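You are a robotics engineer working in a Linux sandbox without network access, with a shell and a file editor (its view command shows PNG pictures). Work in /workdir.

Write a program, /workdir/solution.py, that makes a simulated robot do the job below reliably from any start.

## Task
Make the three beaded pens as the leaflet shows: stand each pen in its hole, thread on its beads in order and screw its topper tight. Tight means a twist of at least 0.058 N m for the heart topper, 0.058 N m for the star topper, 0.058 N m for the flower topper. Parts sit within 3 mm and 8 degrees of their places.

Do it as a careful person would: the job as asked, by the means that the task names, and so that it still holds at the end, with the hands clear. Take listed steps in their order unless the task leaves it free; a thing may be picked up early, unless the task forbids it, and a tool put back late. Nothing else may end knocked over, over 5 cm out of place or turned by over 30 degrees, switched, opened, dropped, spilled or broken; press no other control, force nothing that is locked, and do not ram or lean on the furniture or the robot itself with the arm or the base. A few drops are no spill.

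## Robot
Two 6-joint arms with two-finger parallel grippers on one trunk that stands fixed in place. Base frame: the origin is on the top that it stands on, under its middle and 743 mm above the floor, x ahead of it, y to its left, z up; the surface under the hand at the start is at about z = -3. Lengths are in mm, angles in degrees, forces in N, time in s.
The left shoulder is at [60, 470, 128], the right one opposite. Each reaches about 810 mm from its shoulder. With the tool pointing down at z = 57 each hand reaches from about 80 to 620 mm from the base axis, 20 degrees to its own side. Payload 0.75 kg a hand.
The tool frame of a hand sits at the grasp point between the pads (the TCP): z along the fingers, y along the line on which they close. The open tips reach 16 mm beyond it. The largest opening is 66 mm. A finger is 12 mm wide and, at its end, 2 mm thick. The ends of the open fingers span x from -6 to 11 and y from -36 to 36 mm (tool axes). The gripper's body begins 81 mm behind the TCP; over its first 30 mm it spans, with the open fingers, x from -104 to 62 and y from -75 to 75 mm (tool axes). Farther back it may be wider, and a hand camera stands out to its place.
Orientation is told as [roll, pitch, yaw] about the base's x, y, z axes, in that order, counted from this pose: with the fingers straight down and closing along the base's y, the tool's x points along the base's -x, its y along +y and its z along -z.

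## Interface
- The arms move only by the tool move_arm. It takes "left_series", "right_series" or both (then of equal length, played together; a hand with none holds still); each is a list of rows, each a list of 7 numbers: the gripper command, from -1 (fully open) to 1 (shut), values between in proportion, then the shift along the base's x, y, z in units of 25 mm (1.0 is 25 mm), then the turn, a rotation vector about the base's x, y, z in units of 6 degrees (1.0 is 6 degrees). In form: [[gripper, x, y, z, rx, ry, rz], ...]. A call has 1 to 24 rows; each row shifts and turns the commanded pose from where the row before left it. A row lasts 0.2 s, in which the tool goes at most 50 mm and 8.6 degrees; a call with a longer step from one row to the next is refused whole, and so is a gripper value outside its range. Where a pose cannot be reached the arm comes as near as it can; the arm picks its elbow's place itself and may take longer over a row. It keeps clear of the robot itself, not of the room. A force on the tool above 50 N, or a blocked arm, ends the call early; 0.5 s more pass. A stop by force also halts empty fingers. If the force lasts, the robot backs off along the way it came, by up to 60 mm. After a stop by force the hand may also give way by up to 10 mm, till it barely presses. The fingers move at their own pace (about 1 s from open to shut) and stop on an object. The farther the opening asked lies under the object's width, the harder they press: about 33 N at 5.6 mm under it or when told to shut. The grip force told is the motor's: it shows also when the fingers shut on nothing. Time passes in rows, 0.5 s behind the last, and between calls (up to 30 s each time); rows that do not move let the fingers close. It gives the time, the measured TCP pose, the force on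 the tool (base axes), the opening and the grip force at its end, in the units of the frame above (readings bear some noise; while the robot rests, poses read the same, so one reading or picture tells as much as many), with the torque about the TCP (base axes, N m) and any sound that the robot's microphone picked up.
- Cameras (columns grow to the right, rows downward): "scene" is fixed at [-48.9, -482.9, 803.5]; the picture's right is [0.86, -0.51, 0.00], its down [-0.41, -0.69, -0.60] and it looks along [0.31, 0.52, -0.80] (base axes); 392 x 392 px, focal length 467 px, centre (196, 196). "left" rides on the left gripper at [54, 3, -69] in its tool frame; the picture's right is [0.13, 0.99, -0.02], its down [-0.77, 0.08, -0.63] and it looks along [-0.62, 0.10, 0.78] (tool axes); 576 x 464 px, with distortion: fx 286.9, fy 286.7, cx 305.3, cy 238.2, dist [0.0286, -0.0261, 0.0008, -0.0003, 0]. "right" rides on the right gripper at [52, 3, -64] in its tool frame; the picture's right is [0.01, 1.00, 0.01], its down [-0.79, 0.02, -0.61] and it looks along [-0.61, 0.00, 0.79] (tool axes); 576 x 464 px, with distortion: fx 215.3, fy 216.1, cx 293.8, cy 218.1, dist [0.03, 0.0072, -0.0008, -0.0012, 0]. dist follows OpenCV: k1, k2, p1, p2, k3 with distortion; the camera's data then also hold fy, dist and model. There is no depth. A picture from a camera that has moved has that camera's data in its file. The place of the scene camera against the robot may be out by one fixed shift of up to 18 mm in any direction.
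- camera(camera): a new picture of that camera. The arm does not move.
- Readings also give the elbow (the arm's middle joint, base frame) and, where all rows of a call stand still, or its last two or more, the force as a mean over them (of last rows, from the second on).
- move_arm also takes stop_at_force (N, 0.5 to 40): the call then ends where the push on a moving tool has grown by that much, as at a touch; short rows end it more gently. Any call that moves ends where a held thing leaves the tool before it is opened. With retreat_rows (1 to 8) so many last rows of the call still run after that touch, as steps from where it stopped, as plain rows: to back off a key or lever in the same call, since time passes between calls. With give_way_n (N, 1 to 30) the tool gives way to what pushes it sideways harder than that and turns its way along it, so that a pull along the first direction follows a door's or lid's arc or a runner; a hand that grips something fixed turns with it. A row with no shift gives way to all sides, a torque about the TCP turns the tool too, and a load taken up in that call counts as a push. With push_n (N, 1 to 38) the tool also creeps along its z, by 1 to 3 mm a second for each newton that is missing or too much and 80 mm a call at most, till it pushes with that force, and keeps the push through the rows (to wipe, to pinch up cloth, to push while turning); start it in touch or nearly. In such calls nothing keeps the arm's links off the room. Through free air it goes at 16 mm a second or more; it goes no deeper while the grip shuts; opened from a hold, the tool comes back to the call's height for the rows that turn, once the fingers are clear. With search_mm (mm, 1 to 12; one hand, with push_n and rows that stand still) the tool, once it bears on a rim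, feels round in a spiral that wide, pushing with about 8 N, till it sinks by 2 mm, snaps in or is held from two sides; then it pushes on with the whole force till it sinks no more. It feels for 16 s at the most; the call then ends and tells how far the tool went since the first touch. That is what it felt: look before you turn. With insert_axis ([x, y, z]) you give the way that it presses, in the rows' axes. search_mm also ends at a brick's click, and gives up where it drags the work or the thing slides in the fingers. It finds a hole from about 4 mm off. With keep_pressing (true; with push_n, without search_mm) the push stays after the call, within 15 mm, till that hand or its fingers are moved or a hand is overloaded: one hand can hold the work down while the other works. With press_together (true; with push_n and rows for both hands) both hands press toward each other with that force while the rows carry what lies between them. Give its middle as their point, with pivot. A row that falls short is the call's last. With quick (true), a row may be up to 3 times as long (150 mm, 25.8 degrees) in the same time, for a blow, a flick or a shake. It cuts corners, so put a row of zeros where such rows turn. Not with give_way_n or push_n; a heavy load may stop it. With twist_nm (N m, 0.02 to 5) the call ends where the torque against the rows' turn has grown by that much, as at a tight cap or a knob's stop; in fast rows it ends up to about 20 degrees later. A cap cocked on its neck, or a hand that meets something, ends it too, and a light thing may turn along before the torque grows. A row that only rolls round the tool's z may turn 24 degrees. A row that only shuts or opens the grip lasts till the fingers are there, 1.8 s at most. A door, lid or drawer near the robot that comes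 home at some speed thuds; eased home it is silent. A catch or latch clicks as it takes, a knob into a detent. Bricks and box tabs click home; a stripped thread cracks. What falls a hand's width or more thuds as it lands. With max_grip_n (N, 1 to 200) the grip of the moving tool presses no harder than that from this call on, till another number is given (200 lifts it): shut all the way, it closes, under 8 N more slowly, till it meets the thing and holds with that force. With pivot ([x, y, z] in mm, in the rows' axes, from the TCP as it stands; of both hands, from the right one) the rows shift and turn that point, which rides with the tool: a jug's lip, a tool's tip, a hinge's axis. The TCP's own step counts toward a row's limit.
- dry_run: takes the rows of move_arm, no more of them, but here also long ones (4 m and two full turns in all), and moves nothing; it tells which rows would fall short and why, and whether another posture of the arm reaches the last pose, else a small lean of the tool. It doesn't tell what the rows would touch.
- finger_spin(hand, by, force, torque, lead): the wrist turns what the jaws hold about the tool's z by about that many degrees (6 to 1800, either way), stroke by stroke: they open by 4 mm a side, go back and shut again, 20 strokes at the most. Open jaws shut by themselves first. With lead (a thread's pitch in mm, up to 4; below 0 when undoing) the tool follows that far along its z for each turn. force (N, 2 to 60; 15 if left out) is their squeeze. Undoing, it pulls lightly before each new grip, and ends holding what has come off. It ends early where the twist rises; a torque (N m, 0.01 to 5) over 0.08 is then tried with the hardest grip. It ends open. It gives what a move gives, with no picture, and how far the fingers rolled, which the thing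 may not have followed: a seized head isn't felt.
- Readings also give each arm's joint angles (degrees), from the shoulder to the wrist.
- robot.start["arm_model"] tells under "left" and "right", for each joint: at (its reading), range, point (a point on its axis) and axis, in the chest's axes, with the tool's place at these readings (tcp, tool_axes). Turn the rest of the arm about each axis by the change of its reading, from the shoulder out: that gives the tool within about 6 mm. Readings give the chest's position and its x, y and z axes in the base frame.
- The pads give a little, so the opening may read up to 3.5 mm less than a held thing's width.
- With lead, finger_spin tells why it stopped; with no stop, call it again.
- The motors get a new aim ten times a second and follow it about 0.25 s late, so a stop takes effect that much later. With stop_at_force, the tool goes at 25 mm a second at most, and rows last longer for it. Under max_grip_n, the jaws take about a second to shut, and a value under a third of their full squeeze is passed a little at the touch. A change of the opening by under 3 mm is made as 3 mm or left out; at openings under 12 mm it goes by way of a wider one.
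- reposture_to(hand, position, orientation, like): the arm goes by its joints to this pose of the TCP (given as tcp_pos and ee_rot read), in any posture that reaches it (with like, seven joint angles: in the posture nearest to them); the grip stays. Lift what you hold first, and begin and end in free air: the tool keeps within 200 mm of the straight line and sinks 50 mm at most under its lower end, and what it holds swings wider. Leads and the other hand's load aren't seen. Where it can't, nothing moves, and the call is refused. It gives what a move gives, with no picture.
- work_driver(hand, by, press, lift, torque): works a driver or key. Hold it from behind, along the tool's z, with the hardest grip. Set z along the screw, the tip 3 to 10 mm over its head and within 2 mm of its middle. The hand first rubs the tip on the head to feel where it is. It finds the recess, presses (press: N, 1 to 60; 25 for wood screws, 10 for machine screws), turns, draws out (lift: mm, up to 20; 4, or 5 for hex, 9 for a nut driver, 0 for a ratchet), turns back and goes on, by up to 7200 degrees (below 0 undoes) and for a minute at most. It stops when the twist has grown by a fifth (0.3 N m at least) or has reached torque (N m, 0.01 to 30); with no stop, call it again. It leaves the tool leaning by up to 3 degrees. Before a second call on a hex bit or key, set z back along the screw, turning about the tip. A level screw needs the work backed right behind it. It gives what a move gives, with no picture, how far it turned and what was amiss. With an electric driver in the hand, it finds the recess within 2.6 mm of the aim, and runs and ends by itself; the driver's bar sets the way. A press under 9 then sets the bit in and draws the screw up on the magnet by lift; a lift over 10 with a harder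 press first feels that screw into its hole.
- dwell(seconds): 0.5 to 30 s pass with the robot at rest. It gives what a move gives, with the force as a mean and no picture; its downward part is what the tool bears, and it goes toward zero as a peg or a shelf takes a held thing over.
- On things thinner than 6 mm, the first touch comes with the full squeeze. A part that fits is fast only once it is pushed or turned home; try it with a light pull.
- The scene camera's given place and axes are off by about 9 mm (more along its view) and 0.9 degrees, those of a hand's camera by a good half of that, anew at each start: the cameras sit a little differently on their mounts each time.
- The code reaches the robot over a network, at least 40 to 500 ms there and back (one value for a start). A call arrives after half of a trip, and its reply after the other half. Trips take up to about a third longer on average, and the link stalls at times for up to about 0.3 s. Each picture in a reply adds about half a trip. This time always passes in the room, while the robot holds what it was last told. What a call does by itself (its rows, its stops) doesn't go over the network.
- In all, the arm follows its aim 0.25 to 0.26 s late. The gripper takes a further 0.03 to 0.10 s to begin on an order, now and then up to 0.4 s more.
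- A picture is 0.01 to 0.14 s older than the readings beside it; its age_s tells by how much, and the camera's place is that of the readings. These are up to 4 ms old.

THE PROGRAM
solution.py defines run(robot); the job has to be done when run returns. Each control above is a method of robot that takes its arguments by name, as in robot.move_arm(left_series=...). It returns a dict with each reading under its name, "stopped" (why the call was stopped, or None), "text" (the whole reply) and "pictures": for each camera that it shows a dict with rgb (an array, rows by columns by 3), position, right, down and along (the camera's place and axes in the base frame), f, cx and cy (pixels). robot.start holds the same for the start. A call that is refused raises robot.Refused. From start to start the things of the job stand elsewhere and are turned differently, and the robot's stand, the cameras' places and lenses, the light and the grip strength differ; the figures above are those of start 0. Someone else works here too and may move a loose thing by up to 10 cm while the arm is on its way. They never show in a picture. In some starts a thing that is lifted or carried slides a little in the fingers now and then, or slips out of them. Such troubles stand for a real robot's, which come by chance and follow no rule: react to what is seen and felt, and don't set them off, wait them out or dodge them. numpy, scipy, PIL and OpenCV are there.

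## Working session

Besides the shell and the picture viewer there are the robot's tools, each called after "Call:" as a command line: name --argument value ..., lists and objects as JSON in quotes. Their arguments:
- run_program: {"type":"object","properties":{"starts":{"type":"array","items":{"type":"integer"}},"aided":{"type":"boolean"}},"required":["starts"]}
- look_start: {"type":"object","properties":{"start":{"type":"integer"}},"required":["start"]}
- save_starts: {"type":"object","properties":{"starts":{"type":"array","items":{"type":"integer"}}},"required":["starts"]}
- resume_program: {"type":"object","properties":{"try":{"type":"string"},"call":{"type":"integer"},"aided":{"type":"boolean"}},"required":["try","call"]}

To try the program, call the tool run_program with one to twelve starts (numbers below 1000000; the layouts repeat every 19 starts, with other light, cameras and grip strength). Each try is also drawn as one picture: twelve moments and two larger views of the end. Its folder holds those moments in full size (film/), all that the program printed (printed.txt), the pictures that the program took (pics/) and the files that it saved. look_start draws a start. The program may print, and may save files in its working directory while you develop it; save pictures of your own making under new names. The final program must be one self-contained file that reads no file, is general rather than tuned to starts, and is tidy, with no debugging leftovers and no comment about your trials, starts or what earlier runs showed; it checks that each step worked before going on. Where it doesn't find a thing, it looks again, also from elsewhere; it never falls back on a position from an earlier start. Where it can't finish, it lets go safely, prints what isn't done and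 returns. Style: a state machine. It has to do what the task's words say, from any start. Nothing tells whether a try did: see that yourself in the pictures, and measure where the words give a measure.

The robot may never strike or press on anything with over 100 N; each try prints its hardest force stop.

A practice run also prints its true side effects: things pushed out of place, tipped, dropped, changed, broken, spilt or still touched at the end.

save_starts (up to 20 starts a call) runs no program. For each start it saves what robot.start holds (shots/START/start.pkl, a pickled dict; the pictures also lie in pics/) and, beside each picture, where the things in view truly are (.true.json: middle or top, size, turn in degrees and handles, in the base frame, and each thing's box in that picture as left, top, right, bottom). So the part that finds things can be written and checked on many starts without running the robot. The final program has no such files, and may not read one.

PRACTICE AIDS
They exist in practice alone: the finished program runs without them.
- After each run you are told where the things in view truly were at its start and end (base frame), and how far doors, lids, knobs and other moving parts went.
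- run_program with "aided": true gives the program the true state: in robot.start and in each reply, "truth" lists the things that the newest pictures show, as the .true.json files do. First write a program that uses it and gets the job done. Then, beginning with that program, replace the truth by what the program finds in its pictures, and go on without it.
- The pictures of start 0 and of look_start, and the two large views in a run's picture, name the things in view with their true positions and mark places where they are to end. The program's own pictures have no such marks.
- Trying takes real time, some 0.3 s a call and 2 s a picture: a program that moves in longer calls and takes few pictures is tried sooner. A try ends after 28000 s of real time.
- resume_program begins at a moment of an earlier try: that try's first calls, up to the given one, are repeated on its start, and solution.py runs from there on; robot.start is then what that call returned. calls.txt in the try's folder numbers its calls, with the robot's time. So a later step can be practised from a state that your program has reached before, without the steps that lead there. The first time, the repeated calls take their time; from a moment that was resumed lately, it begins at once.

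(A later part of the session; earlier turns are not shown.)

```bash
cd /workdir && cat src/00_head.py src/10_arm.py
```

```text
"""Makes the three beaded pens that the leaflet shows.

The arms first calibrate themselves from their own pictures. After that every part is
found, taken, checked in the fingers, fitted and checked again by a state machine (Job).
Lengths are in mm, angles in radians unless a name says otherwise, poses are 4x4 matrices.
"""
import copy
import itertools
from enum import Enum, auto
from typing import NamedTuple

import cv2
import numpy as np
from scipy import ndimage, sparse
from scipy.optimize import least_squares, linear_sum_assignment
from scipy.sparse.csgraph import connected_components
from scipy.spatial.distance import cdist
from scipy.spatial.transform import Rotation

DEG = np.pi / 180
EX, EY, EZ = np.eye(3)
SIDES = ("left", "right")


class Setback(Exception):
    """A step did not work out; the state machine decides what to do next."""


class SeatLost(Setback):
    """The stand, or a pen in it, is not where it was."""


# --------------------------------------------------------------------------- geometry

def norm(v):
    return np.linalg.norm(v, axis=-1)


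def unit(v):
    v = np.asarray(v, float)
    return v / np.maximum(norm(v), 1e-12)[..., None]


def dot(a, b):
    return np.sum(np.multiply(a, b), axis=-1)


def angle_between(a, b):
    return np.arccos(np.clip(dot(unit(a), unit(b)), -1, 1))


def across(v, axis):
    """The part of v at right angles to the unit vector axis."""
    return v - dot(v, axis)[..., None] * axis


def turn(vector):
    return Rotation.from_rotvec(vector).as_matrix()


def turn_vector(matrix):
    return Rotation.from_matrix(matrix).as_rotvec()


def swing(a, b):
    """The smallest rotation that takes direction a to direction b."""
    axis = np.cross(a, b)
    if norm(axis) < 1e-9:
        axis = np.cross(a, [0.6, 0.8, 0.1])
    return turn(unit(axis) * angle_between(a, b))


def about(axis, angle):
    """Rotations about coordinate axis 0, 1 or 2, for one angle or an array of them."""
    angle = np.asarray(angle, float)
    m = np.zeros(angle.shape + (3, 3))
    i, j = (axis + 1) % 3, (axis + 2) % 3
    m[..., axis, axis] = 1
    m[..., i, i] = m[..., j, j] = np.cos(angle)
    m[..., j, i] = np.sin(angle)
    m[..., i, j] = -np.sin(angle)
    return m


def skew(v):
    return np.cross(np.eye(3), np.asarray(v)[..., None, :])


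def transposed(m):
    return np.swapaxes(m, -1, -2)


def pose(rotation=np.eye(3), place=np.zeros(3)):
    rotation, place = np.asarray(rotation, float), np.asarray(place, float)
    t = np.zeros(np.broadcast_shapes(rotation.shape[:-2], place.shape[:-1]) + (4, 4))
    t[..., :3, :3], t[..., :3, 3], t[..., 3, 3] = rotation, place, 1
    return t


def inverse(t):
    back = transposed(t[..., :3, :3])
    return pose(back, -(back @ t[..., :3, 3:])[..., 0])


def shifted(t, by):
    return pose(t[..., :3, :3], t[..., :3, 3] + by)


def turned(t, rotation, pivot):
    return pose(rotation, pivot - rotation @ pivot) @ t


def apply(t, points):
    """Points moved by one pose."""
    return np.asarray(points, float) @ t[:3, :3].T + t[:3, 3]


def ring(count):
    angles = np.arange(count) * 2 * np.pi / count
    return np.stack([np.cos(angles), np.sin(angles), 0 * angles], -1)


def dome(count):
    """Directions spread evenly over the upper half of a sphere."""
    z, angles = (np.arange(count) + 0.5) / count, np.arange(count) * np.pi * (3 - np.sqrt(5))
    return np.c_[np.sqrt(1 - z * z) * np.cos(angles), np.sqrt(1 - z * z) * np.sin(angles), z]


def ball_row(start, end, radius, count):
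    """Balls along a line, as rows of x, y, z and radius."""
    return np.c_[np.linspace(start, end, count), np.full(count, radius)]


def moved_balls(frames, balls):
    """Balls moved by one pose or by each of several."""
    centres = balls[:, :3] @ transposed(frames[..., :3, :3]) + frames[..., None, :3, 3]
    return np.concatenate([centres, np.broadcast_to(balls[:, 3:], centres.shape[:-1] + (1,))], -1)


# --------------------------------------------------------------------------- arms

TOOL_DOWN = np.diag([-1.0, 1.0, -1.0])
WRIST_TO_TOOL = np.array([[0, 0, 1], [0, 1, 0], [-1, 0, 0.0]])
MOVING_JOINTS = [0, 1, 3, 4, 5, 6]
ROLL = np.eye(6)[5]
FULL_OPENING = 66.0
RELEASE = 14.0                      # how far the fingers open to let go
FINGER_TIP = 16.3
PINCH = np.array([2.0, 0, 9.5])     # where in the tool frame small things are held
# Sections of a finger: z, least and most x, inner and outer y beyond half the opening.
FINGER_SECTIONS = np.array([[FINGER_TIP, -2, 8, 0, 2], [0, -8.5, 11.5, 0.5, 10], [-35, -23, 20, 3, 25],
                            [-55, -30, 31, 5, 29], [-68, -30, 31, 5, 29]])
FINGER = np.array([[x, y, row[0]] for row in FINGER_SECTIONS for x in row[1:3] for y in row[3:]])
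CARRIAGE = np.array(list(itertools.product((-30, 31), (12, 50), (-52, -72))))


def tool_axes(heading, pitch, lean=0.0):
    """Fingers down, then pitched ahead, leaned to the left and turned to a heading."""
    return about(2, heading) @ about(0, lean) @ about(1, -np.asarray(pitch)) @ TOOL_DOWN


class Linkage:
    """Geometry of one arm, with its elbow up and its wrist bent downward."""

    def __init__(self, model, chest):
        at = np.radians(model["at"])[MOVING_JOINTS]
        points = np.array(model["point"])[MOVING_JOINTS]
        mirror = np.sign(model["axis"][0][2])
        self.signs = np.array([mirror, 1, 1, mirror, 1, mirror])
        self.shoulder = points[1] + chest
        upper = points[2] - points[1]
        self.crank = np.arctan2(norm(upper[:2]), upper[2]) - at[1]
        self.upper, self.fore = norm(upper), norm(points[4] - points[2])
        self.hand = norm(model["tcp"] - points[4])
        self.low, self.high = np.radians(model["range"])[MOVING_JOINTS].T
        self.low[2] = self.crank
        self.low[4] = 8 * DEG

    def chain(self, q):
        """Elbow, wrist and tool pose for joint angles q."""
        q = np.moveaxis(q * self.signs, -1, 0)
        waist = about(2, q[0])
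        elbow = self.shoulder + (waist @ about(1, q[1] + self.crank))[..., 2] * self.upper
        forearm = waist @ about(1, q[1] + q[2] - np.pi / 2)
        wrist = elbow + forearm[..., 0] * self.fore
        axes = forearm @ about(0, q[3]) @ about(1, q[4]) @ about(0, q[5]) @ WRIST_TO_TOOL
        return elbow, wrist, pose(axes, wrist + axes[..., 2] * self.hand)

    def forward(self, q):
        return self.chain(q)[2]

    def solve(self, t):
        """Joint angles for tool poses; NaN beyond the arm's reach."""
        w = t[..., :3, 3] - t[..., :3, 2] * self.hand - self.shoulder
        waist, span = np.arctan2(w[..., 1], w[..., 0]), norm(w)
        a, b = self.upper, self.fore
        with np.errstate(invalid="ignore"):
            lift = np.arccos((a * a + span * span - b * b) / (2 * a * span))
            elbow = np.arccos((span * span - a * a - b * b) / (2 * a * b)) + self.crank
        shoulder = np.arctan2(norm(w[..., :2]), w[..., 2]) - lift - self.crank
        forearm = about(2, waist) @ about(1, shoulder + elbow - np.pi / 2)
        m = transposed(forearm) @ t[..., :3, :3] @ WRIST_TO_TOOL.T
        return self.signs * np.stack([waist, shoulder, elbow, np.arctan2(m[..., 1, 0], -m[..., 2, 0]),
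                                      np.arccos(np.clip(m[..., 0, 0], -1, 1)),
                                      np.arctan2(m[..., 0, 1], m[..., 0, 2])], -1)

    def softness(self, q):
        """How far each joint sags under the arm's weight, and how far friction holds it back."""
        elbow, wrist, tool = self.chain(q)
        out = unit(np.append((wrist - self.shoulder)[:2], 0))
        hand = wrist + 100 * tool[:3, 2] - 10 * tool[:3, 0]
        load = 9.81e-3 * (0.85 * elbow + 0.55 * wrist + 0.62 * hand - 2.02 * self.shoulder) @ out
        step = np.eye(6)[3:5] * 1e-3
        rise = (self.forward(q + step) - tool)[:, 2] @ [-10, 0, -100, 1] / 1e-3
        wrist_load = -9.81e-3 * 0.63 * rise
        sag = [0, 0.17 * load + 0.15, 0.39, 0.6 * wrist_load[0], 0.25 * wrist_load[1], 0]
        drag = [0.15, 0.52 + 0.085 * abs(load), 0.46, 0.15, 0.2, 0.18]
        return np.radians(sag), np.radians(drag)


class Body:
    """The line to the robot, with its newest readings and its two arms."""

    def __init__(self, robot):
        self.robot, self.reading = robot, robot.start
        self.arms = [Arm(self, side) for side in SIDES]

    def call(self, name, **arguments):
        try:
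            return getattr(self.robot, name)(**arguments)
        except self.robot.Refused as refusal:
            raise Setback(f"the robot refused {name}: {refusal}") from None

    def order(self, name, **arguments):
        """A call that moves. A stop leaves the commanded poses unknown."""
        self.reading = self.call(name, **arguments)
        if self.reading["stopped"]:
            for arm in self.arms:
                arm.aim, arm.aim_known = arm.read_pose(), False
            raise Setback(f"the robot stopped: {self.reading['stopped']}")


class Arm:
    """One arm, moved in true poses: joint offsets, sag and friction are made up for."""

    def __init__(self, body, side):
        self.body, self.side = body, side
        self.outward = 1 if side == "left" else -1
        self.links = Linkage(body.reading["arm_model"][side], np.array(body.reading["chest position"]))
        self.offsets = np.zeros(6)
        self.mount, self.base = np.eye(4), np.eye(4)
        self.aim = self.read_pose()
        self.aim_known = False
        self.heading = np.zeros(6)              # the way that each joint went last
        self.grip = -1.0
        self.load, self.hold = None, None       # the part in the fingers, and its frame in the tool's
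        self.held_width = 0.0
        self.way_out = None                     # the shift that takes the hand out of a tight place
        self.gains, self.clarity, self.table_colour = np.full(3, 1 / 200, np.float32), 1.0, None
        self.palette = np.array(list(PAINTS.values()), np.float32)
        self.bracket = inverse(self.aim) @ camera_pose(body.reading["pictures"][side])
        self.rest = self.solve(pose(TOOL_DOWN, [250, 380 * self.outward, 280]))

    def read(self, name):
        return np.array(self.body.reading[f"{self.side}_{name}"], float)

    def read_pose(self):
        axes = Rotation.from_euler("xyz", self.read("ee_rot"), degrees=True).as_matrix()
        return pose(axes @ TOOL_DOWN, self.read("tcp_pos"))

    def read_joints(self):
        return np.radians(self.read("joint angles"))[MOVING_JOINTS]

    def correction(self, read_joints):
        """The motion that takes a pose as read to where the hand truly is."""
        return self.forward(read_joints + self.offsets) @ inverse(self.links.forward(read_joints))

    def forward(self, q):
        return self.base @ self.links.forward(q)

    @property
    def tool(self):
        return self.correction(self.read_joints()) @ self.read_pose()

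    @property
    def joints(self):
        coarse, fine = self.read_joints() + self.offsets, self.solve(self.tool, -np.pi)
        return fine if np.all(np.abs(fine - coarse) < 0.5 * DEG) else coarse

    @property
    def opening(self):
        return float(self.read("gripper_width"))

    @property
    def idle(self):
        return not self.load and self.way_out is None

    @property
    def eye(self):
        """The camera's pose in the tool frame."""
        return self.bracket @ self.mount

    def solve(self, tool, margin=4 * DEG):
        """True joint angles for true tool poses; NaN where a joint would near its stop."""
        q = self.links.solve(inverse(self.base) @ tool)
        read = q - self.offsets
        inside = np.all((read > self.links.low + margin) & (read < self.links.high - margin), -1)
        return np.where(inside[..., None], q, np.nan)

    def eased(self, q, shift):
        """The posture q with the tool shifted, and tilted outward as far as it takes to reach there."""
        tool = shifted(self.forward(q), shift)
        hinge = np.cross(EZ, unit(across(self.links.shoulder - tool[:3, 3], EZ)))
        found = self.solve(pose(turn(np.outer(np.arange(60) * DEG, hinge)) @ tool[:3, :3], tool[:3, 3]), 2 * DEG)
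        good = (np.abs(found - q).max(1) < 2) & (found[:, 2] >= min(q[2] - DEG, self.links.crank + 14 * DEG))
        return found[good.argmax()] if good.any() else q

    def raised(self, q, height):
        return self.eased(q, EZ * max(height - self.forward(q)[2, 3], 0))

    def look(self):
        return View(self.body.call("camera", camera=self.side)["pictures"][self.side], self)

    def set_aim(self, q):
        """Goes to q by an absolute order, after which the commanded pose is known."""
        order = q - self.offsets - self.links.softness(q)[0]
        aim = self.links.forward(order)
        angles = Rotation.from_matrix(aim[:3, :3] @ TOOL_DOWN).as_euler("xyz", degrees=True)
        self.body.order("reposture_to", hand=self.side, position=aim[:3, 3].tolist(), orientation=angles.tolist(),
                        like=np.insert(np.degrees(order), 2, 0).tolist())
        self.aim, self.aim_known, self.heading = aim, True, np.zeros(6)

    def send(self, aims, **options):
        """Plays commanded poses, one a row."""
        rows, last = [], self.aim
        for aim in aims:
            shift = aim[:3, 3] - last[:3, 3]
            twist = np.degrees(turn_vector(aim[:3, :3] @ last[:3, :3].T))
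            parts = int(max(norm(shift) / 49, norm(twist) / 8.4)) + 1
            shift, twist = np.round(shift / parts, 1), np.round(twist / parts, 2)     # the robot's finest steps
            rows += [[self.grip, *(shift / 25).tolist(), *(twist / 6).tolist()]] * parts
            last = pose(turn(parts * twist * DEG) @ last[:3, :3], last[:3, 3] + parts * shift)
        calls = -(-len(rows) // 24)
        size = -(-len(rows) // calls)
        for first in range(0, len(rows), size):
            self.body.order("move_arm", **{f"{self.side}_series": rows[first:first + size]}, **options)
        self.aim = last

    def follow(self, path):
        """Goes along true joint angles, one a row, each joint led by its friction."""
        aims = []
        for before, q in zip(path, path[1:]):
            self.heading = np.clip(self.heading + (q - before) / (0.08 * DEG), -1, 1)
            sag, drag = self.links.softness(q)
            aims.append(self.links.forward(q - self.offsets - sag + drag * self.heading))
        self.send(aims)

    def paced(self, corners, speed):
        """Rows along a joint path that start and end softly; speed is in mm a row."""
        corners = np.asarray(corners)
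        fine = np.concatenate([np.linspace(a, b, 12, endpoint=False) for a, b in zip(corners, corners[1:])]
                              + [corners[-1:]])
        tools = self.links.forward(fine)
        steps = np.maximum.reduce([
            norm(np.diff(tools[:, :3, 3], axis=0)),
            norm(turn_vector(tools[1:, :3, :3] @ transposed(tools[:-1, :3, :3]))) * 5.5 / DEG,
            np.abs(np.diff(fine, axis=0)).max(1) * 4 / DEG])
        along = np.append(0, np.cumsum(steps + 1e-9))
        marks, step = [0.0], 0.0
        while marks[-1] < along[-1]:
            left = along[-1] - marks[-1]
            step = min(speed, step + 14, max(0.55 * left, 0.6))
            marks.append(along[-1] if left < step + 0.2 else marks[-1] + step)
        return np.stack([np.interp(marks, along, joint) for joint in fine.T], -1)

    def move(self, corners, speed=38):
        """Goes to each of some postures in turn, slowing down at each."""
        corners = [self.joints, *corners]
        legs = [self.paced(leg, speed)[1:] for leg in zip(corners, corners[1:])]
        self.follow(np.concatenate([corners[:1], *legs]))

    def line(self, start, end):
        """Postures along a straight line between two tool poses."""
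        shares = np.linspace(0, 1, 9)[:, None]
        twist = turn_vector(end[:3, :3] @ start[:3, :3].T)
        return self.solve(pose(turn(shares * twist) @ start[:3, :3],
                               start[:3, 3] + shares * (end[:3, 3] - start[:3, 3])), 1 * DEG)

    def slide(self, end, speed=8):
        """Moves the tool in a straight line."""
        path = self.line(self.tool, end)
        if not np.abs(np.diff(path, axis=0)).max() < 1:
            raise Setback(f"the {self.side} arm cannot reach there")
        self.follow(self.paced(path, speed))

    def miss(self, goal):
        return norm(goal[:3, 3] - self.tool[:3, 3])

    def settle(self, goal, tolerance=0.8):
        """Comes down on a pose, and anew while the tool ends off it unless it is held up. Its height counts half."""
        self.slide(goal, 4)
        for _ in range(5):
            if norm((self.tool - goal)[:3, 3] * [1, 1, 0.5]) < tolerance or self.miss(goal) > 5:
                return
            self.slide(self.forward(self.eased(self.solve(goal, 0), 13 * EZ)))
            self.slide(goal, 4)

    def has_load(self):
        self.open(0)
        return self.opening > 0.6 * self.held_width

    def check_load(self):
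        if self.opening < 0.6 * self.held_width:
            raise Setback(f"the {self.load} has slipped out of the fingers")

    def let_go(self):
        """Opens the fingers a little if they press on something."""
        self.load = None
        if self.grip > 0.99:
            self.open(self.opening + RELEASE)

    def withdraw(self):
        """Leaves a tight place, with its load if it has one."""
        way_out, self.way_out = self.way_out, None
        if way_out is not None:
            if not self.load:
                self.let_go()
            self.slide(self.forward(self.eased(self.joints, way_out)))

    def open(self, width=FULL_OPENING, **options):
        """Sets the fingers' opening and waits till they stand still."""
        self.grip = float(np.clip(1 - 2 * width / FULL_OPENING, -1, 1))
        for _ in range(4):
            before = self.opening
            self.send([self.aim] * 2, **options)
            if min(abs(self.opening - width), abs(self.opening - before)) < 1.5:
                return

    def shut_on(self, width, force=200):
        """Shuts the fingers and tells whether they then hold something of about a width."""
        self.open(0, max_grip_n=force)
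        return -4.5 < self.opening - width < 2.5

    @property
    def twist(self):
        """The torque in N m with which the hand turns clockwise, with the wrist's friction."""
        return -self.read("moment") @ self.read_pose()[:3, 2]

    def strain(self, q):
        """How awkward postures are; infinite for those out of reach."""
        cost = (0.7 * np.abs(q[..., 3]) + 0.35 * np.abs(q[..., 5]) + 2 * np.maximum(q[..., 4] - 1.9, 0)
                + 4 * np.maximum(0.6 - q[..., 4], 0) + 3 * np.maximum(self.links.crank + 0.8 - q[..., 2], 0)
                + 5 * np.maximum(q[..., 2] - 2.45, 0))
        return np.where(np.isfinite(cost), cost, np.inf)
```

```bash
cd /workdir && cat src/60_room.py src/65_scene.py src/70_plan.py
```

```text
# --------------------------------------------------------------------------- keeping clear of things

def finger_balls():
    balls = []
    for z in (15.2, 13, 10, 6, 1, -5, -12, -21, -32, -45, -60):
        x0, x1, y0, y1 = (np.interp(-z, -FINGER_SECTIONS[:, 0], column) for column in FINGER_SECTIONS[:, 1:].T)
        radius, y = (y1 - y0) / 2, (y0 + y1) / 2
        balls.append(ball_row([x0 + 0.8 * radius, y, z], [x1 - 0.8 * radius, y, z], radius, 3))
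    return np.concatenate(balls)


FINGER_BALLS = finger_balls()
BODY_BALLS = np.r_[ball_row([0, -60, -88], [0, 60, -88], 28, 5), ball_row([-4, -30, -114], [-4, 30, -114], 39, 2),
                   ball_row([50, 0, -82], [46, 0, -112], 19, 2), ball_row([-88, 0, -118], [-55, 0, -125], 36, 2),
                   ball_row([0, 0, -155], [0, 0, -205], 45, 2)]
TRUNK_BALLS = np.r_[ball_row([0, 0, 0], [0, 0, 30], 60, 2), ball_row([0, 0, 90], [0, 0, 690], 42, 13)]
# An arm's foot, from the point of the base plane under its shoulder.
FOOT_BALLS = ball_row([0, 0, 20], [0, 0, 130], 72, 3)
FOOT_BOXES = np.array([[112, 108, 1], [102, 62, 11], [62, 102, 11]])


def hand_balls(opening):
    finger = FINGER_BALLS + [0, opening / 2, 0, 0]
    return np.r_[finger, finger * [1, -1, 1, 1], BODY_BALLS]


def tip_balls(opening):
    hand = hand_balls(opening)
    return hand[hand[:, 2] > 0]


def arm_balls(arm, q, carried):
    """Balls round the forearm and round what is fixed in the tool frame, for rows of joint angles."""
    elbow, wrist, tool = arm.links.chain(q)
    forearm = apply(arm.base, np.linspace(wrist, elbow, 7, axis=-2)[..., 1:, :])
    forearm = np.concatenate([forearm, np.full(forearm.shape[:-1] + (1,), 48.0)], -1)
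    return np.concatenate([moved_balls(arm.base @ tool, carried), forearm], -2)


class Room:
    """What one arm has to keep clear of: the table, boxes and balls."""

    def __init__(self, table=-np.inf, boxes=(), balls=()):
        self.table, self.balls = table, np.concatenate([np.zeros((0, 4)), *balls])
        self.boxes = [(inverse(frame), half) for frame, half in boxes]

    def hides(self, eye, points):
        """Whether a box or ball lies between an eye and points."""
        hidden = np.zeros(points.shape[:-1], bool)
        for back, half in self.boxes:
            hidden |= crosses_box(apply(back, eye), apply(back, points), half)
        flat = points.reshape(-1, 3)
        if not len(flat) or not len(self.balls):
            return hidden
        middle = flat.mean(0)
        aside = norm(across(self.balls[:, :3] - eye, unit(middle - eye))) - self.balls[:, 3]
        return hidden | crosses_balls(eye, points, self.balls[aside < norm(flat - middle).max()])

    def clearance(self, balls):
        """The least gap that each set of balls leaves."""
        sets = balls.reshape((-1,) + balls.shape[-2:])
        gaps = [self.gaps(sets[k:k + 20]).min(-1) for k in range(0, len(sets), 20)]
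        return np.concatenate(gaps + [np.zeros(0)]).reshape(balls.shape[:-2])

    def gaps(self, balls):
        return self.free(balls[..., :3]) - balls[..., 3]

    def free(self, points):
        """How far points are from the nearest thing; balls over 70 mm away may be left out."""
        centres = points.reshape(-1, 3)
        gaps = centres[:, 2] - self.table
        for back, half in self.boxes:
            beyond = np.abs(apply(back, centres)) - half
            gaps = np.minimum(gaps, norm(np.maximum(beyond, 0)) + np.minimum(beyond.max(-1), 0))
        near = self.balls[np.all((self.balls[:, :3] > centres.min(0, initial=1e6) - 70 - self.balls[:, 3:])
                                 & (self.balls[:, :3] < centres.max(0, initial=-1e6) + 70 + self.balls[:, 3:]), 1)]
        if len(near):
            gaps = np.minimum(gaps, (cdist(centres, near[:, :3]) - near[:, 3]).min(1))
        return gaps.reshape(points.shape[:-1])


class Route:
    """The search for a free joint path from where an arm is to a goal."""

    LEVERS = np.array([550, 550, 400, 200, 200, 100])   # roughly how far each joint moves the hand per radian

    def __init__(self, room, arm, carried, goal):
        self.room, self.arm, self.carried, self.ends = room, arm, carried, np.array([arm.joints, goal])
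        self.end_balls = arm_balls(arm, self.ends, carried)
        self.end_gaps = room.gaps(self.end_balls)

    def corners(self):
        """The path's corners after its start, or None: straight or over the top if possible, else by a random search."""
        start, goal = self.ends
        low, high = sorted(self.arm.forward(self.ends)[:, 2, 3])
        ways = [[]] + [[self.arm.raised(q, z) for q in self.ends] for z in (low + 40, high + 30, 170, 240, 320)]
        for margin, vias in itertools.product((14, 8), ways):
            path = [start, *vias, goal]
            if all(self.joins(a, b, margin) for a, b in zip(path, path[1:])):
                return path[1:]
        for margin in (8, 4):
            path = self.grown(margin)
            if path:
                return self.shortened(path, margin)[1:]
        return None

    def advance(self, start, end, margin):
        """How far toward end the margin holds, which near the path's ends may be as small as it is there."""
        path = np.linspace(start, end, int(np.abs(end - start) @ self.LEVERS / 12) + 2)
        for first in range(1, len(path), 12):
            balls = arm_balls(self.arm, path[first:first + 12], self.carried)
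            allowed = np.min(self.end_gaps - 2 + 0.15 * norm(balls[:, None] - self.end_balls), 1)
            blocked = np.any(self.room.gaps(balls) < np.minimum(allowed, margin), -1)
            if blocked.any():
                return path[first + blocked.argmax() - 1]
        return end

    def joins(self, start, end, margin):
        return self.advance(start, end, margin) is end

    def grown(self, margin):
        """A path found by growing random trees from both ends till they meet, or None."""
        arm, rng = self.arm, np.random.default_rng(0)
        trees = [[[end]] for end in self.ends]
        low, high = arm.links.low + arm.offsets + 8 * DEG, arm.links.high + arm.offsets - 8 * DEG
        for step in range(400):
            near = trees[step % 2][rng.integers(len(trees[step % 2]))][-1]
            target = near + rng.random() ** 2 * (rng.normal(size=6) * 150 / self.LEVERS + 0.3 * (arm.rest - near))
            target, branches = np.clip(target, low, high), [None, None]
            for which in (step % 2, 1 - step % 2):
                branch = min(trees[which], key=lambda branch: np.abs(branch[-1] - target) @ self.LEVERS)
                target = self.advance(branch[-1], target, margin)
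                branches[which] = [*branch, target]
                if np.any(target != branch[-1]):
                    trees[which].append(branches[which])
            if branches[0][-1] is branches[1][-1]:
                return branches[0] + branches[1][-2::-1]
        return None

    def shortened(self, path, margin):
        if len(path) < 3:
            return path
        farthest = next(k for k in range(len(path) - 1, 0, -1) if k == 1 or self.joins(path[0], path[k], margin))
        return path[:1] + self.shortened(path[farthest:], margin)


# --------------------------------------------------------------------------- the work place

def cheapest(bounds, extra, limit=1200):
    """The index of the least of bounds + extra(indices) and that sum; extra is worked out only as needed."""
    order = np.argsort(bounds)[:limit]
    order = order[np.isfinite(bounds[order])]
    best, least = None, np.inf
    for first in range(0, len(order), 20):
        some = order[first:first + 20]
        if bounds[some[0]] >= least:
            break
        costs = bounds[some] + extra(some)
        if costs.min() < least:
            best, least = some[costs.argmin()], costs.min()
    return best, least


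def crowding(gaps, least, ample):
    """A cost that grows as gaps fall under ample, and is infinite under least."""
    return np.where(gaps < least, np.inf, 2.5 * np.maximum(ample - gaps, 0) / (ample - least))


def elevation(directions):
    return np.arcsin(unit(directions)[..., 2])


def rising(degrees):
    """A wish for a camera at an elevation."""
    return lambda toward: 3 * np.abs(elevation(toward) - degrees * DEG)


class Scene:
    """All that is known of the work place, with the moves and looks that keep clear of it."""

    def __init__(self, arms, kit, leaflet, heaps):
        self.arms, self.kit, self.leaflet, self.parts = arms, kit, leaflet, []
        feet = [pose(place=arm.links.shoulder * [1, 1, 0]) for arm in arms]
        self.boxes = [leaflet.box()] + [(foot, half) for foot in feet for half in FOOT_BOXES]
        self.heaps, self.pins = heaps, kit.pin_balls()
        self.last_eyes, self.shunned_eyes = [], []      # the newest vantages, and those before setbacks
        self.balls = [TRUNK_BALLS, heaps] + [moved_balls(foot, FOOT_BALLS) for foot in feet]

    def other(self, arm):
        return self.arms[1 - self.arms.index(arm)]

    def nearest_first(self, point):
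        return sorted(self.arms, key=lambda arm: norm(arm.links.shoulder - point))

    @staticmethod
    def carried(arm):
        """Balls round a hand and its load, in the tool frame."""
        hand = hand_balls(arm.opening)
        return np.r_[hand, arm.load.balls(arm.hold)] if arm.load else hand

    def part_balls(self, without=(), wobble=0.0):
        held = [arm.load for arm in self.arms]
        return [part.balls() + [0, 0, 0, wobble * bool(part.fitted_in)] for part in self.parts
                if part.frame is not None and part not in held and part not in without]

    def ground(self):
        return Room(self.kit.table, [self.kit.board_box()])

    def room(self, without=(), more=(), ground=True, pins=True):
        """Everything but the arms and some parts; more is a list of further balls."""
        boxes = self.boxes + [self.kit.stand_box()] + [self.kit.board_box()] * ground
        balls = self.balls + [self.pins] * pins + self.part_balls(without, 3)
        return Room(self.kit.table if ground else -np.inf, boxes, [*balls, *more])

    def find(self, part, chart, least=None):
        """A loose part's frame by a chart, or None. It lies outside all other things, but may sit on a pin."""
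        return chart.find(part, self.room([part], pins=False), least)

    def beside(self, arm, margin=8):
        """Balls round the other arm."""
        other = self.other(arm)
        return arm_balls(other, other.joints, self.carried(other)) + [0, 0, 0, margin]

    def route(self, arm, goal):
        return Route(self.room(more=[self.beside(arm)]), arm, self.carried(arm), goal).corners()

    def go(self, arm, goal):
        """Takes an arm to a posture by a free way; if need be, the other one makes room unless it is busy."""
        if not np.isfinite(goal).all():
            raise Setback(f"the {arm.side} arm cannot reach there")
        corners, other = self.route(arm, goal), self.other(arm)
        if not corners and other.idle:
            other.move(self.route(other, other.rest) or [other.joints])
            corners = self.route(arm, goal)
        if not corners:
            raise Setback(f"the {arm.side} arm finds no free way")
        arm.move(corners)
        if not arm.aim_known or arm.miss(arm.forward(goal)) > 5:
            arm.set_aim(goal)

    def park(self, arm):
        if np.abs(arm.joints - arm.rest).max() > 5 * DEG:
            self.go(arm, arm.rest)

    def screens(self, arm):
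        """What may block an arm's view."""
        other = self.other(arm)
        return Room(boxes=[self.kit.stand_box(-1.5), self.leaflet.box()],
                    balls=[TRUNK_BALLS - [0, 0, 0, 8], arm_balls(other, other.joints, hand_balls(other.opening) + [0, 0, 0, 2])])

    def look(self, arm):
        view = arm.look()
        view.hiding = self.screens(arm)
        return view

    def shun_last_views(self):
        self.last_eyes, self.shunned_eyes = [], self.shunned_eyes[-4:] + self.last_eyes

    def vantage(self, arm, points, wish, distances, without, more):
        """The posture from which an arm best sees some points, and its cost.

        wish gives the cost of each direction from the points to the camera.
        """
        headings, pitches, sights, distance = np.array(list(itertools.product(
            np.arange(0, 360, 15) * DEG, np.arange(-36, 61, 12) * DEG, np.array([14, 30]) * DEG, distances))).T
        axes = tool_axes(headings, pitches)
        toward = -(axes @ about(1, -sights))[..., 2]
        middle = points.mean(0)
        eyes = middle + toward * distance[:, None]
        q = arm.solve(pose(axes, eyes - axes @ arm.eye[:3, 3]))
        room, screens = self.room(more=[self.beside(arm, 15), *more]), self.screens(arm)
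        parts, hand = Room(balls=[*self.part_balls(without), self.heaps]), hand_balls(FULL_OPENING)

        def hindrance(some):
            hidden = np.array([np.mean(screens.hides(eye, points) | parts.hides(eye, points)) for eye in eyes[some]])
            return crowding(room.clearance(arm_balls(arm, q[some], hand)), 12, 24) + np.where(hidden > 0.6, np.inf, 8 * hidden)

        travel = np.nan_to_num(np.abs(q - arm.joints).max(-1))
        against_leaflet = Room(boxes=[self.leaflet.box()]).hides(middle, middle - toward * (
            (middle[2] - self.kit.table) / np.maximum(toward[:, 2:], 0.1)))
        shunned = sum(np.exp(-(norm(eyes - eye) / 70) ** 2) for eye in self.shunned_eyes)
        best, cost = cheapest(0.6 * arm.strain(q) + 0.3 * travel + wish(toward) + np.abs(distance - distances[0]) / 60
                              + 0.8 * against_leaflet + 1.5 * shunned, hindrance)
        return (None if best is None else q[best]), cost

    def turn_to(self, arms, points, wish, distances=(150, 185, 225, 290), without=(), more=()):
        """Takes the best placed of some free arms to a vantage on some points. Returns that arm, or None."""
        arm, (q, _) = min(((arm, self.vantage(arm, points, wish, distances, without, more)) for arm in arms),
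                          key=lambda choice: choice[1][1])
        if q is None:
            return None
        self.last_eyes = [*self.last_eyes[-1:], (arm.forward(q) @ arm.eye)[:3, 3]]
        self.go(arm, q)
        if arm.opening < FULL_OPENING - 8:
            arm.open()
        return arm

    def new_view(self, points, views=(), wish=rising(50), **options):
        """A view of some points from another side than that of some views."""
        def apart(toward):
            angles = [angle_between(toward, view.place - points.mean(0)) for view in views]
            return wish(toward) + 4 * sum(np.exp(-(angle / (45 * DEG)) ** 2) for angle in angles)

        arm = self.turn_to([arm for arm in self.arms if arm.idle], points, apart, **options)
        if arm is None:
            raise Setback("no hand can get a view")
        return self.look(arm)

    def two_views(self, points, **options):
        first = self.new_view(points, **options)
        return [first, self.new_view(points, [first], **options)]

    def examine(self, part, views=()):
        """Looks closely at a loose part, beyond some views, and refits it. Tells whether it is there."""
        points = part.middle + part.BULK * np.r_[0.7 * ring(4), [0.5 * EZ]]
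        views = list(views) or [self.new_view(points, wish=part.aspect, without=[part])]
        for wish in (part.aspect, rising(30), rising(30), rising(45), rising(25)):
            views.append(self.new_view(points, views, wish, without=[part]))
            frame, score = part.refound([view.amended(balls=self.part_balls([part])) for view in views], part.SPREAD)
            if score < part.POSSIBLE:
                return False
            part.frame = part.fitted(part.righted(frame, views), views, part.SPREAD)[0]
            if part.axis_seen(views) and score > part.LIKELY + 0.1:
                break
        self.refresh_near(part, views)
        return part.axis_seen(views) or score > part.LIKELY

    def refresh_near(self, part, views):
        """Looks among some views for the loose neighbours of a part that are not where they were."""
        chart = None
        for other in self.parts:
            if other is part or other.fitted_in or other.frame is not None and (
                    norm(other.middle - part.middle) > 150 or other.match(other.frame, views, 2.2) > 0.3):
                continue
            chart = chart or Chart(self.kit, views)
            frame = self.find(other, chart, other.LIKELY + 0.1)
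            other.frame = other.frame if frame is None else frame


# --------------------------------------------------------------------------- choosing grasps

HOVER = 38.0        # height from which a hand comes down on a part, and to which it lifts it
BACK_OFF = 42.0     # how far a hand draws back along its fingers from a standing pen
BARREL_OPENING = 27.0


def drawn_back(tools, by=BACK_OFF):
    return tools @ pose(place=-by * EZ)


class Grasp(NamedTuple):
    arm: Arm
    frame: np.ndarray       # the part's frame
    hold: np.ndarray        # the same in the tool frame
    width: float
    opening: float
    cost: float

    @property
    def tool(self):
        return self.frame @ inverse(self.hold)


class Planner:
    """Chooses arms and poses."""

    def __init__(self, scene):
        self.scene = scene

    def pinches(self, hold, opening):
        """Tool poses for a hold, raised a little where the fingertips would touch the surface, with their costs."""
        closings = np.r_[hold.closings, -hold.closings]
        down, pitches = unit(across(-EZ, closings)), np.arange(-56, 57, 7) * DEG
        axes = (np.stack([np.cross(closings, down), closings, down], -1)[:, None] @ about(1, pitches)).reshape(-1, 3, 3)
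        tools = pose(axes, hold.point - axes @ PINCH)
        tips = moved_balls(tools, tip_balls(opening))
        lift = np.maximum(np.max(self.scene.kit.floor(tips[..., :3]) + 1.8 + tips[..., 3] - tips[..., 2], -1), 0)
        costs = (np.tile(hold.costs, 2)[:, None] + 0.5 * pitches ** 2).ravel() + 0.2 * lift
        return shifted(tools, lift[:, None] * EZ)[lift < hold.leeway], costs[lift < hold.leeway]

    def grasps(self, arm, part, failed=()):
        """The ways in which an arm can take a part, one for each way that it then sits in the fingers."""
        ground, room, found = self.scene.ground(), self.scene.room([part], ground=False), []
        for hold, (slack, price) in itertools.product(part.holds(), ((16, 0), (8, 0.8))):
            tools, costs = self.pinches(hold, hold.width + slack)
            q, above = arm.solve(tools), arm.solve(shifted(tools, HOVER * EZ))
            costs = costs + price + 0.6 * np.maximum(arm.strain(q), arm.strain(above))
            costs += sum(2 * np.exp(-(norm(tools[:, :3, 1:3].reshape(-1, 6) - tool[:3, 1:3].ravel()) / 0.4) ** 2)
                         + np.abs(tools[:, :3, 1] @ tool[:3, 1]) ** 8 for tool in failed)
            some = np.flatnonzero(np.isfinite(costs) & (np.abs(q - above).max(-1) < 0.8))
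            balls = arm_balls(arm, q[some], hand_balls(hold.width + slack))
            clear = ground.clearance(balls + [0, 0, 0, 0.15] * balls[..., 3:]) > 1
            some, balls = some[clear], balls[clear]
            closing = moved_balls(tools[some], np.concatenate([tip_balls(hold.width + gap) for gap in range(-2, slack, 4)]))
            gaps = np.min([room.clearance(each) for each in (balls, balls + [0, 0, HOVER / 2, 0], closing)], 0)
            for tool, cost in zip(tools[some], costs[some] + crowding(gaps, 0.3, 6)):
                found += [Grasp(arm, frame, inverse(tool) @ frame, hold.width, hold.width + slack, cost)
                          for frame in part.ways_up() if np.isfinite(cost)]
        found.sort(key=lambda grasp: -grasp.cost)
        return list({tuple(np.round(np.r_[grasp.hold[:3, 2] * 9, grasp.hold[:3, 3] / 8])): grasp for grasp in found}.values())

    def placing(self, part, seat, grasps):
        """Of one arm's grasps the best one to fit a part, the tool's pose as it meets the seat, and the cost."""
        if not grasps:
            return None, None, np.inf
        arm = grasps[0].arm
        frames = pose(about(2, np.arange(0, 360, 10) * DEG), seat.at(seat.MOUTH) - EZ * part.ENTRY * part.scale)
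        tools = (frames @ inverse(np.array([grasp.hold for grasp in grasps]))[:, None]).reshape(-1, 4, 4)
        deep = shifted(tools, -part.PUSHED * EZ)
        q = np.array([arm.solve(poses) for poses in (shifted(tools, 25 * EZ), deep, drawn_back(deep))])
        costs = np.repeat([grasp.cost for grasp in grasps], len(frames)) + arm.strain(q).max(0)
        sight = elevation(tools[:, :3, :3] @ (arm.eye[:3, 3] - PINCH))
        costs += np.interp(sight / DEG, [-90, 5, 35, 60, 90], [2.5, 0, 0, 0.65, 3.5])
        room, own = self.scene.room([part, seat]), Room(balls=self.scene.part_balls([part]))

        def hindrance(some):
            hand = hand_balls(max(grasps[k // len(frames)].width for k in some) + RELEASE)
            balls = arm_balls(arm, q[:, some], hand)
            return (crowding(room.clearance(balls).min(0), 2, 12) + np.where(own.clearance(balls).min(0) < 2, np.inf, 0)
                    + np.where(np.ptp(q[:, some], axis=0).max(-1) > 0.8, np.inf, 0))

        best, cost = cheapest(costs, hindrance)
        return (None, None, cost) if best is None else (grasps[best // len(frames)], tools[best], cost)

    def direct(self, part, seat, failed=()):
        """The best grasp that takes a part straight to its seat, or None, and its cost."""
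        choices = [self.placing(part, seat, self.grasps(arm, part, failed)) for arm in self.scene.arms]
        return min(choices, key=lambda choice: choice[2])[::2]

    def resting_places(self, part, toward):
        """Sets of frames, each turned round one spot, in which a part can be set down; the handiest spots first."""
        kit, room = self.scene.kit, self.scene.room([part], ground=False)
        spots = np.array(list(itertools.product(range(110, 480, 15), range(-390, 391, 15), [0.0])))
        spots[:, 2] = kit.floor(spots)
        level = np.all(kit.floor(spots[:, None] + 28 * ring(8)) == spots[:, 2:], 1) & (spots[:, 2] < kit.top)
        costs = (np.abs(norm(spots - toward.links.shoulder) - 370) + 0.15 * norm(spots - part.middle)
                 + 3 * np.maximum(70 - room.free(spots), 0) + np.where(level, 0, np.inf))
        frames = part.set_on(about(2, np.arange(0, 360, 30) * DEG) @ part.laid_flat(), np.zeros(3))
        while np.isfinite(costs.min()):
            spot = spots[costs.argmin()]
            balls = part.balls(shifted(frames, spot))
            free = (room.clearance(balls) > 8) & np.all(kit.floor(balls[..., :3]) == spot[2], -1)
            costs[norm(spots - spot) < (60 if free.any() else 1)] = np.inf
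            if free.any():
                yield shifted(frames[free], spot)

    def setting_down(self, part, grasps, frame):
        """Of one arm's grasps the best one to set a part down in a frame, and its cost."""
        arm, room, ground = grasps[0].arm, self.scene.room([part], ground=False), self.scene.ground()
        tools = frame @ inverse(np.array([grasp.hold for grasp in grasps]))
        q = arm.solve(np.array([tools, shifted(tools, HOVER * EZ)]))

        def hindrance(some):
            balls = arm_balls(arm, q[0, some], hand_balls(grasps[0].width + RELEASE))
            return crowding(room.clearance(balls), 1, 8) + 3 * crowding(ground.clearance(balls), -14, 0)

        best, cost = cheapest(np.array([grasp.cost for grasp in grasps]) + 0.6 * arm.strain(q).max(0), hindrance)
        return (None if best is None else grasps[best]), cost

    def detour(self, part, seat, grasps_by_arm):
        """A grasp, and a frame in which to set a part down so that it can then be taken straight to its seat."""
        lying, best = part.frame, (None, None, np.inf)
        places = self.resting_places(part, self.scene.nearest_first(seat.middle)[0])
        try:
            for tried, frames in enumerate(list(itertools.islice(places, 8))):
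                for frame, grasps in itertools.product(frames, filter(None, grasps_by_arm)):
                    grasp, cost = self.setting_down(part, grasps, frame)
                    if cost < best[2]:
                        part.frame = frame
                        cost += min(self.direct(part, seat)[1], 50)
                        best = min(best, (grasp, frame, cost), key=lambda way: way[2])
                if best[2] < 6 + 2 * tried:
                    break
        finally:
            part.frame = lying
        return best[:2]

    @staticmethod
    def over(arm, topper):
        """The posture in which an arm holds a topper's faces from above with most wrist roll ahead, or None."""
        point = topper.at(topper.MIDDLE)
        square = topper.frame[:3, :3] @ about(2, [0, np.pi]) @ TOOL_DOWN
        hinge = np.cross(EZ, unit(across(arm.links.shoulder - point, EZ)))
        for tilt in np.arange(0, 8, 0.5) * DEG:
            axes = turn(hinge * tilt) @ square
            q = arm.solve(pose(axes, point - axes[..., 2] * PINCH[2]))
            q = q[q[:, 2] > arm.links.crank + 14 * DEG]
            if len(q):
                return q[np.argmin(q[:, 5] * arm.links.signs[5])]
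        return None

    def turners(self, topper):
        """The arms that can turn a topper, the nearest first."""
        return [arm for arm in self.scene.nearest_first(topper.middle) if self.over(arm, topper) is not None]

    def screwing(self, pen, topper):
        """The arm that is to turn a topper, and the pose in which the other holds the pen's barrel."""
        headings, pitches, rolls, heights, depths = np.array(list(itertools.product(
            np.arange(0, 360, 4) * DEG, np.arange(54, 97, 7) * DEG, (0, np.pi), (20, 28), (3, 0)))).T
        axes = tool_axes(headings, pitches) @ about(2, rolls)
        tools = pose(axes, pen.at(Hole.DEPTH + heights[:, None]) - axes @ PINCH + axes[..., 2] * depths[:, None])
        for turner in self.turners(topper):
            holder = self.scene.other(turner)
            swept = arm_balls(turner, self.over(turner, topper) + np.outer(np.arange(0, 360, 30) * DEG, ROLL), hand_balls(46))
            room = self.scene.room([pen], [swept[swept[..., 3] > 8] + [0, 0, 0, 8]])
            q = holder.solve(np.array([tools, drawn_back(tools)]))
            costs = 0.6 * holder.strain(q).max(0) - 0.1 * depths + np.where(np.ptp(q, axis=0).max(-1) < 0.6, 0, np.inf)
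            best, _ = cheapest(costs, lambda some: crowding(
                room.clearance(arm_balls(holder, q[:, some], hand_balls(BARREL_OPENING))).min(0), -1.5, 10), 3000)
            if best is not None:
                return turner, tools[best]
        raise Setback(f"the hands find no room to tighten the {topper}")
```

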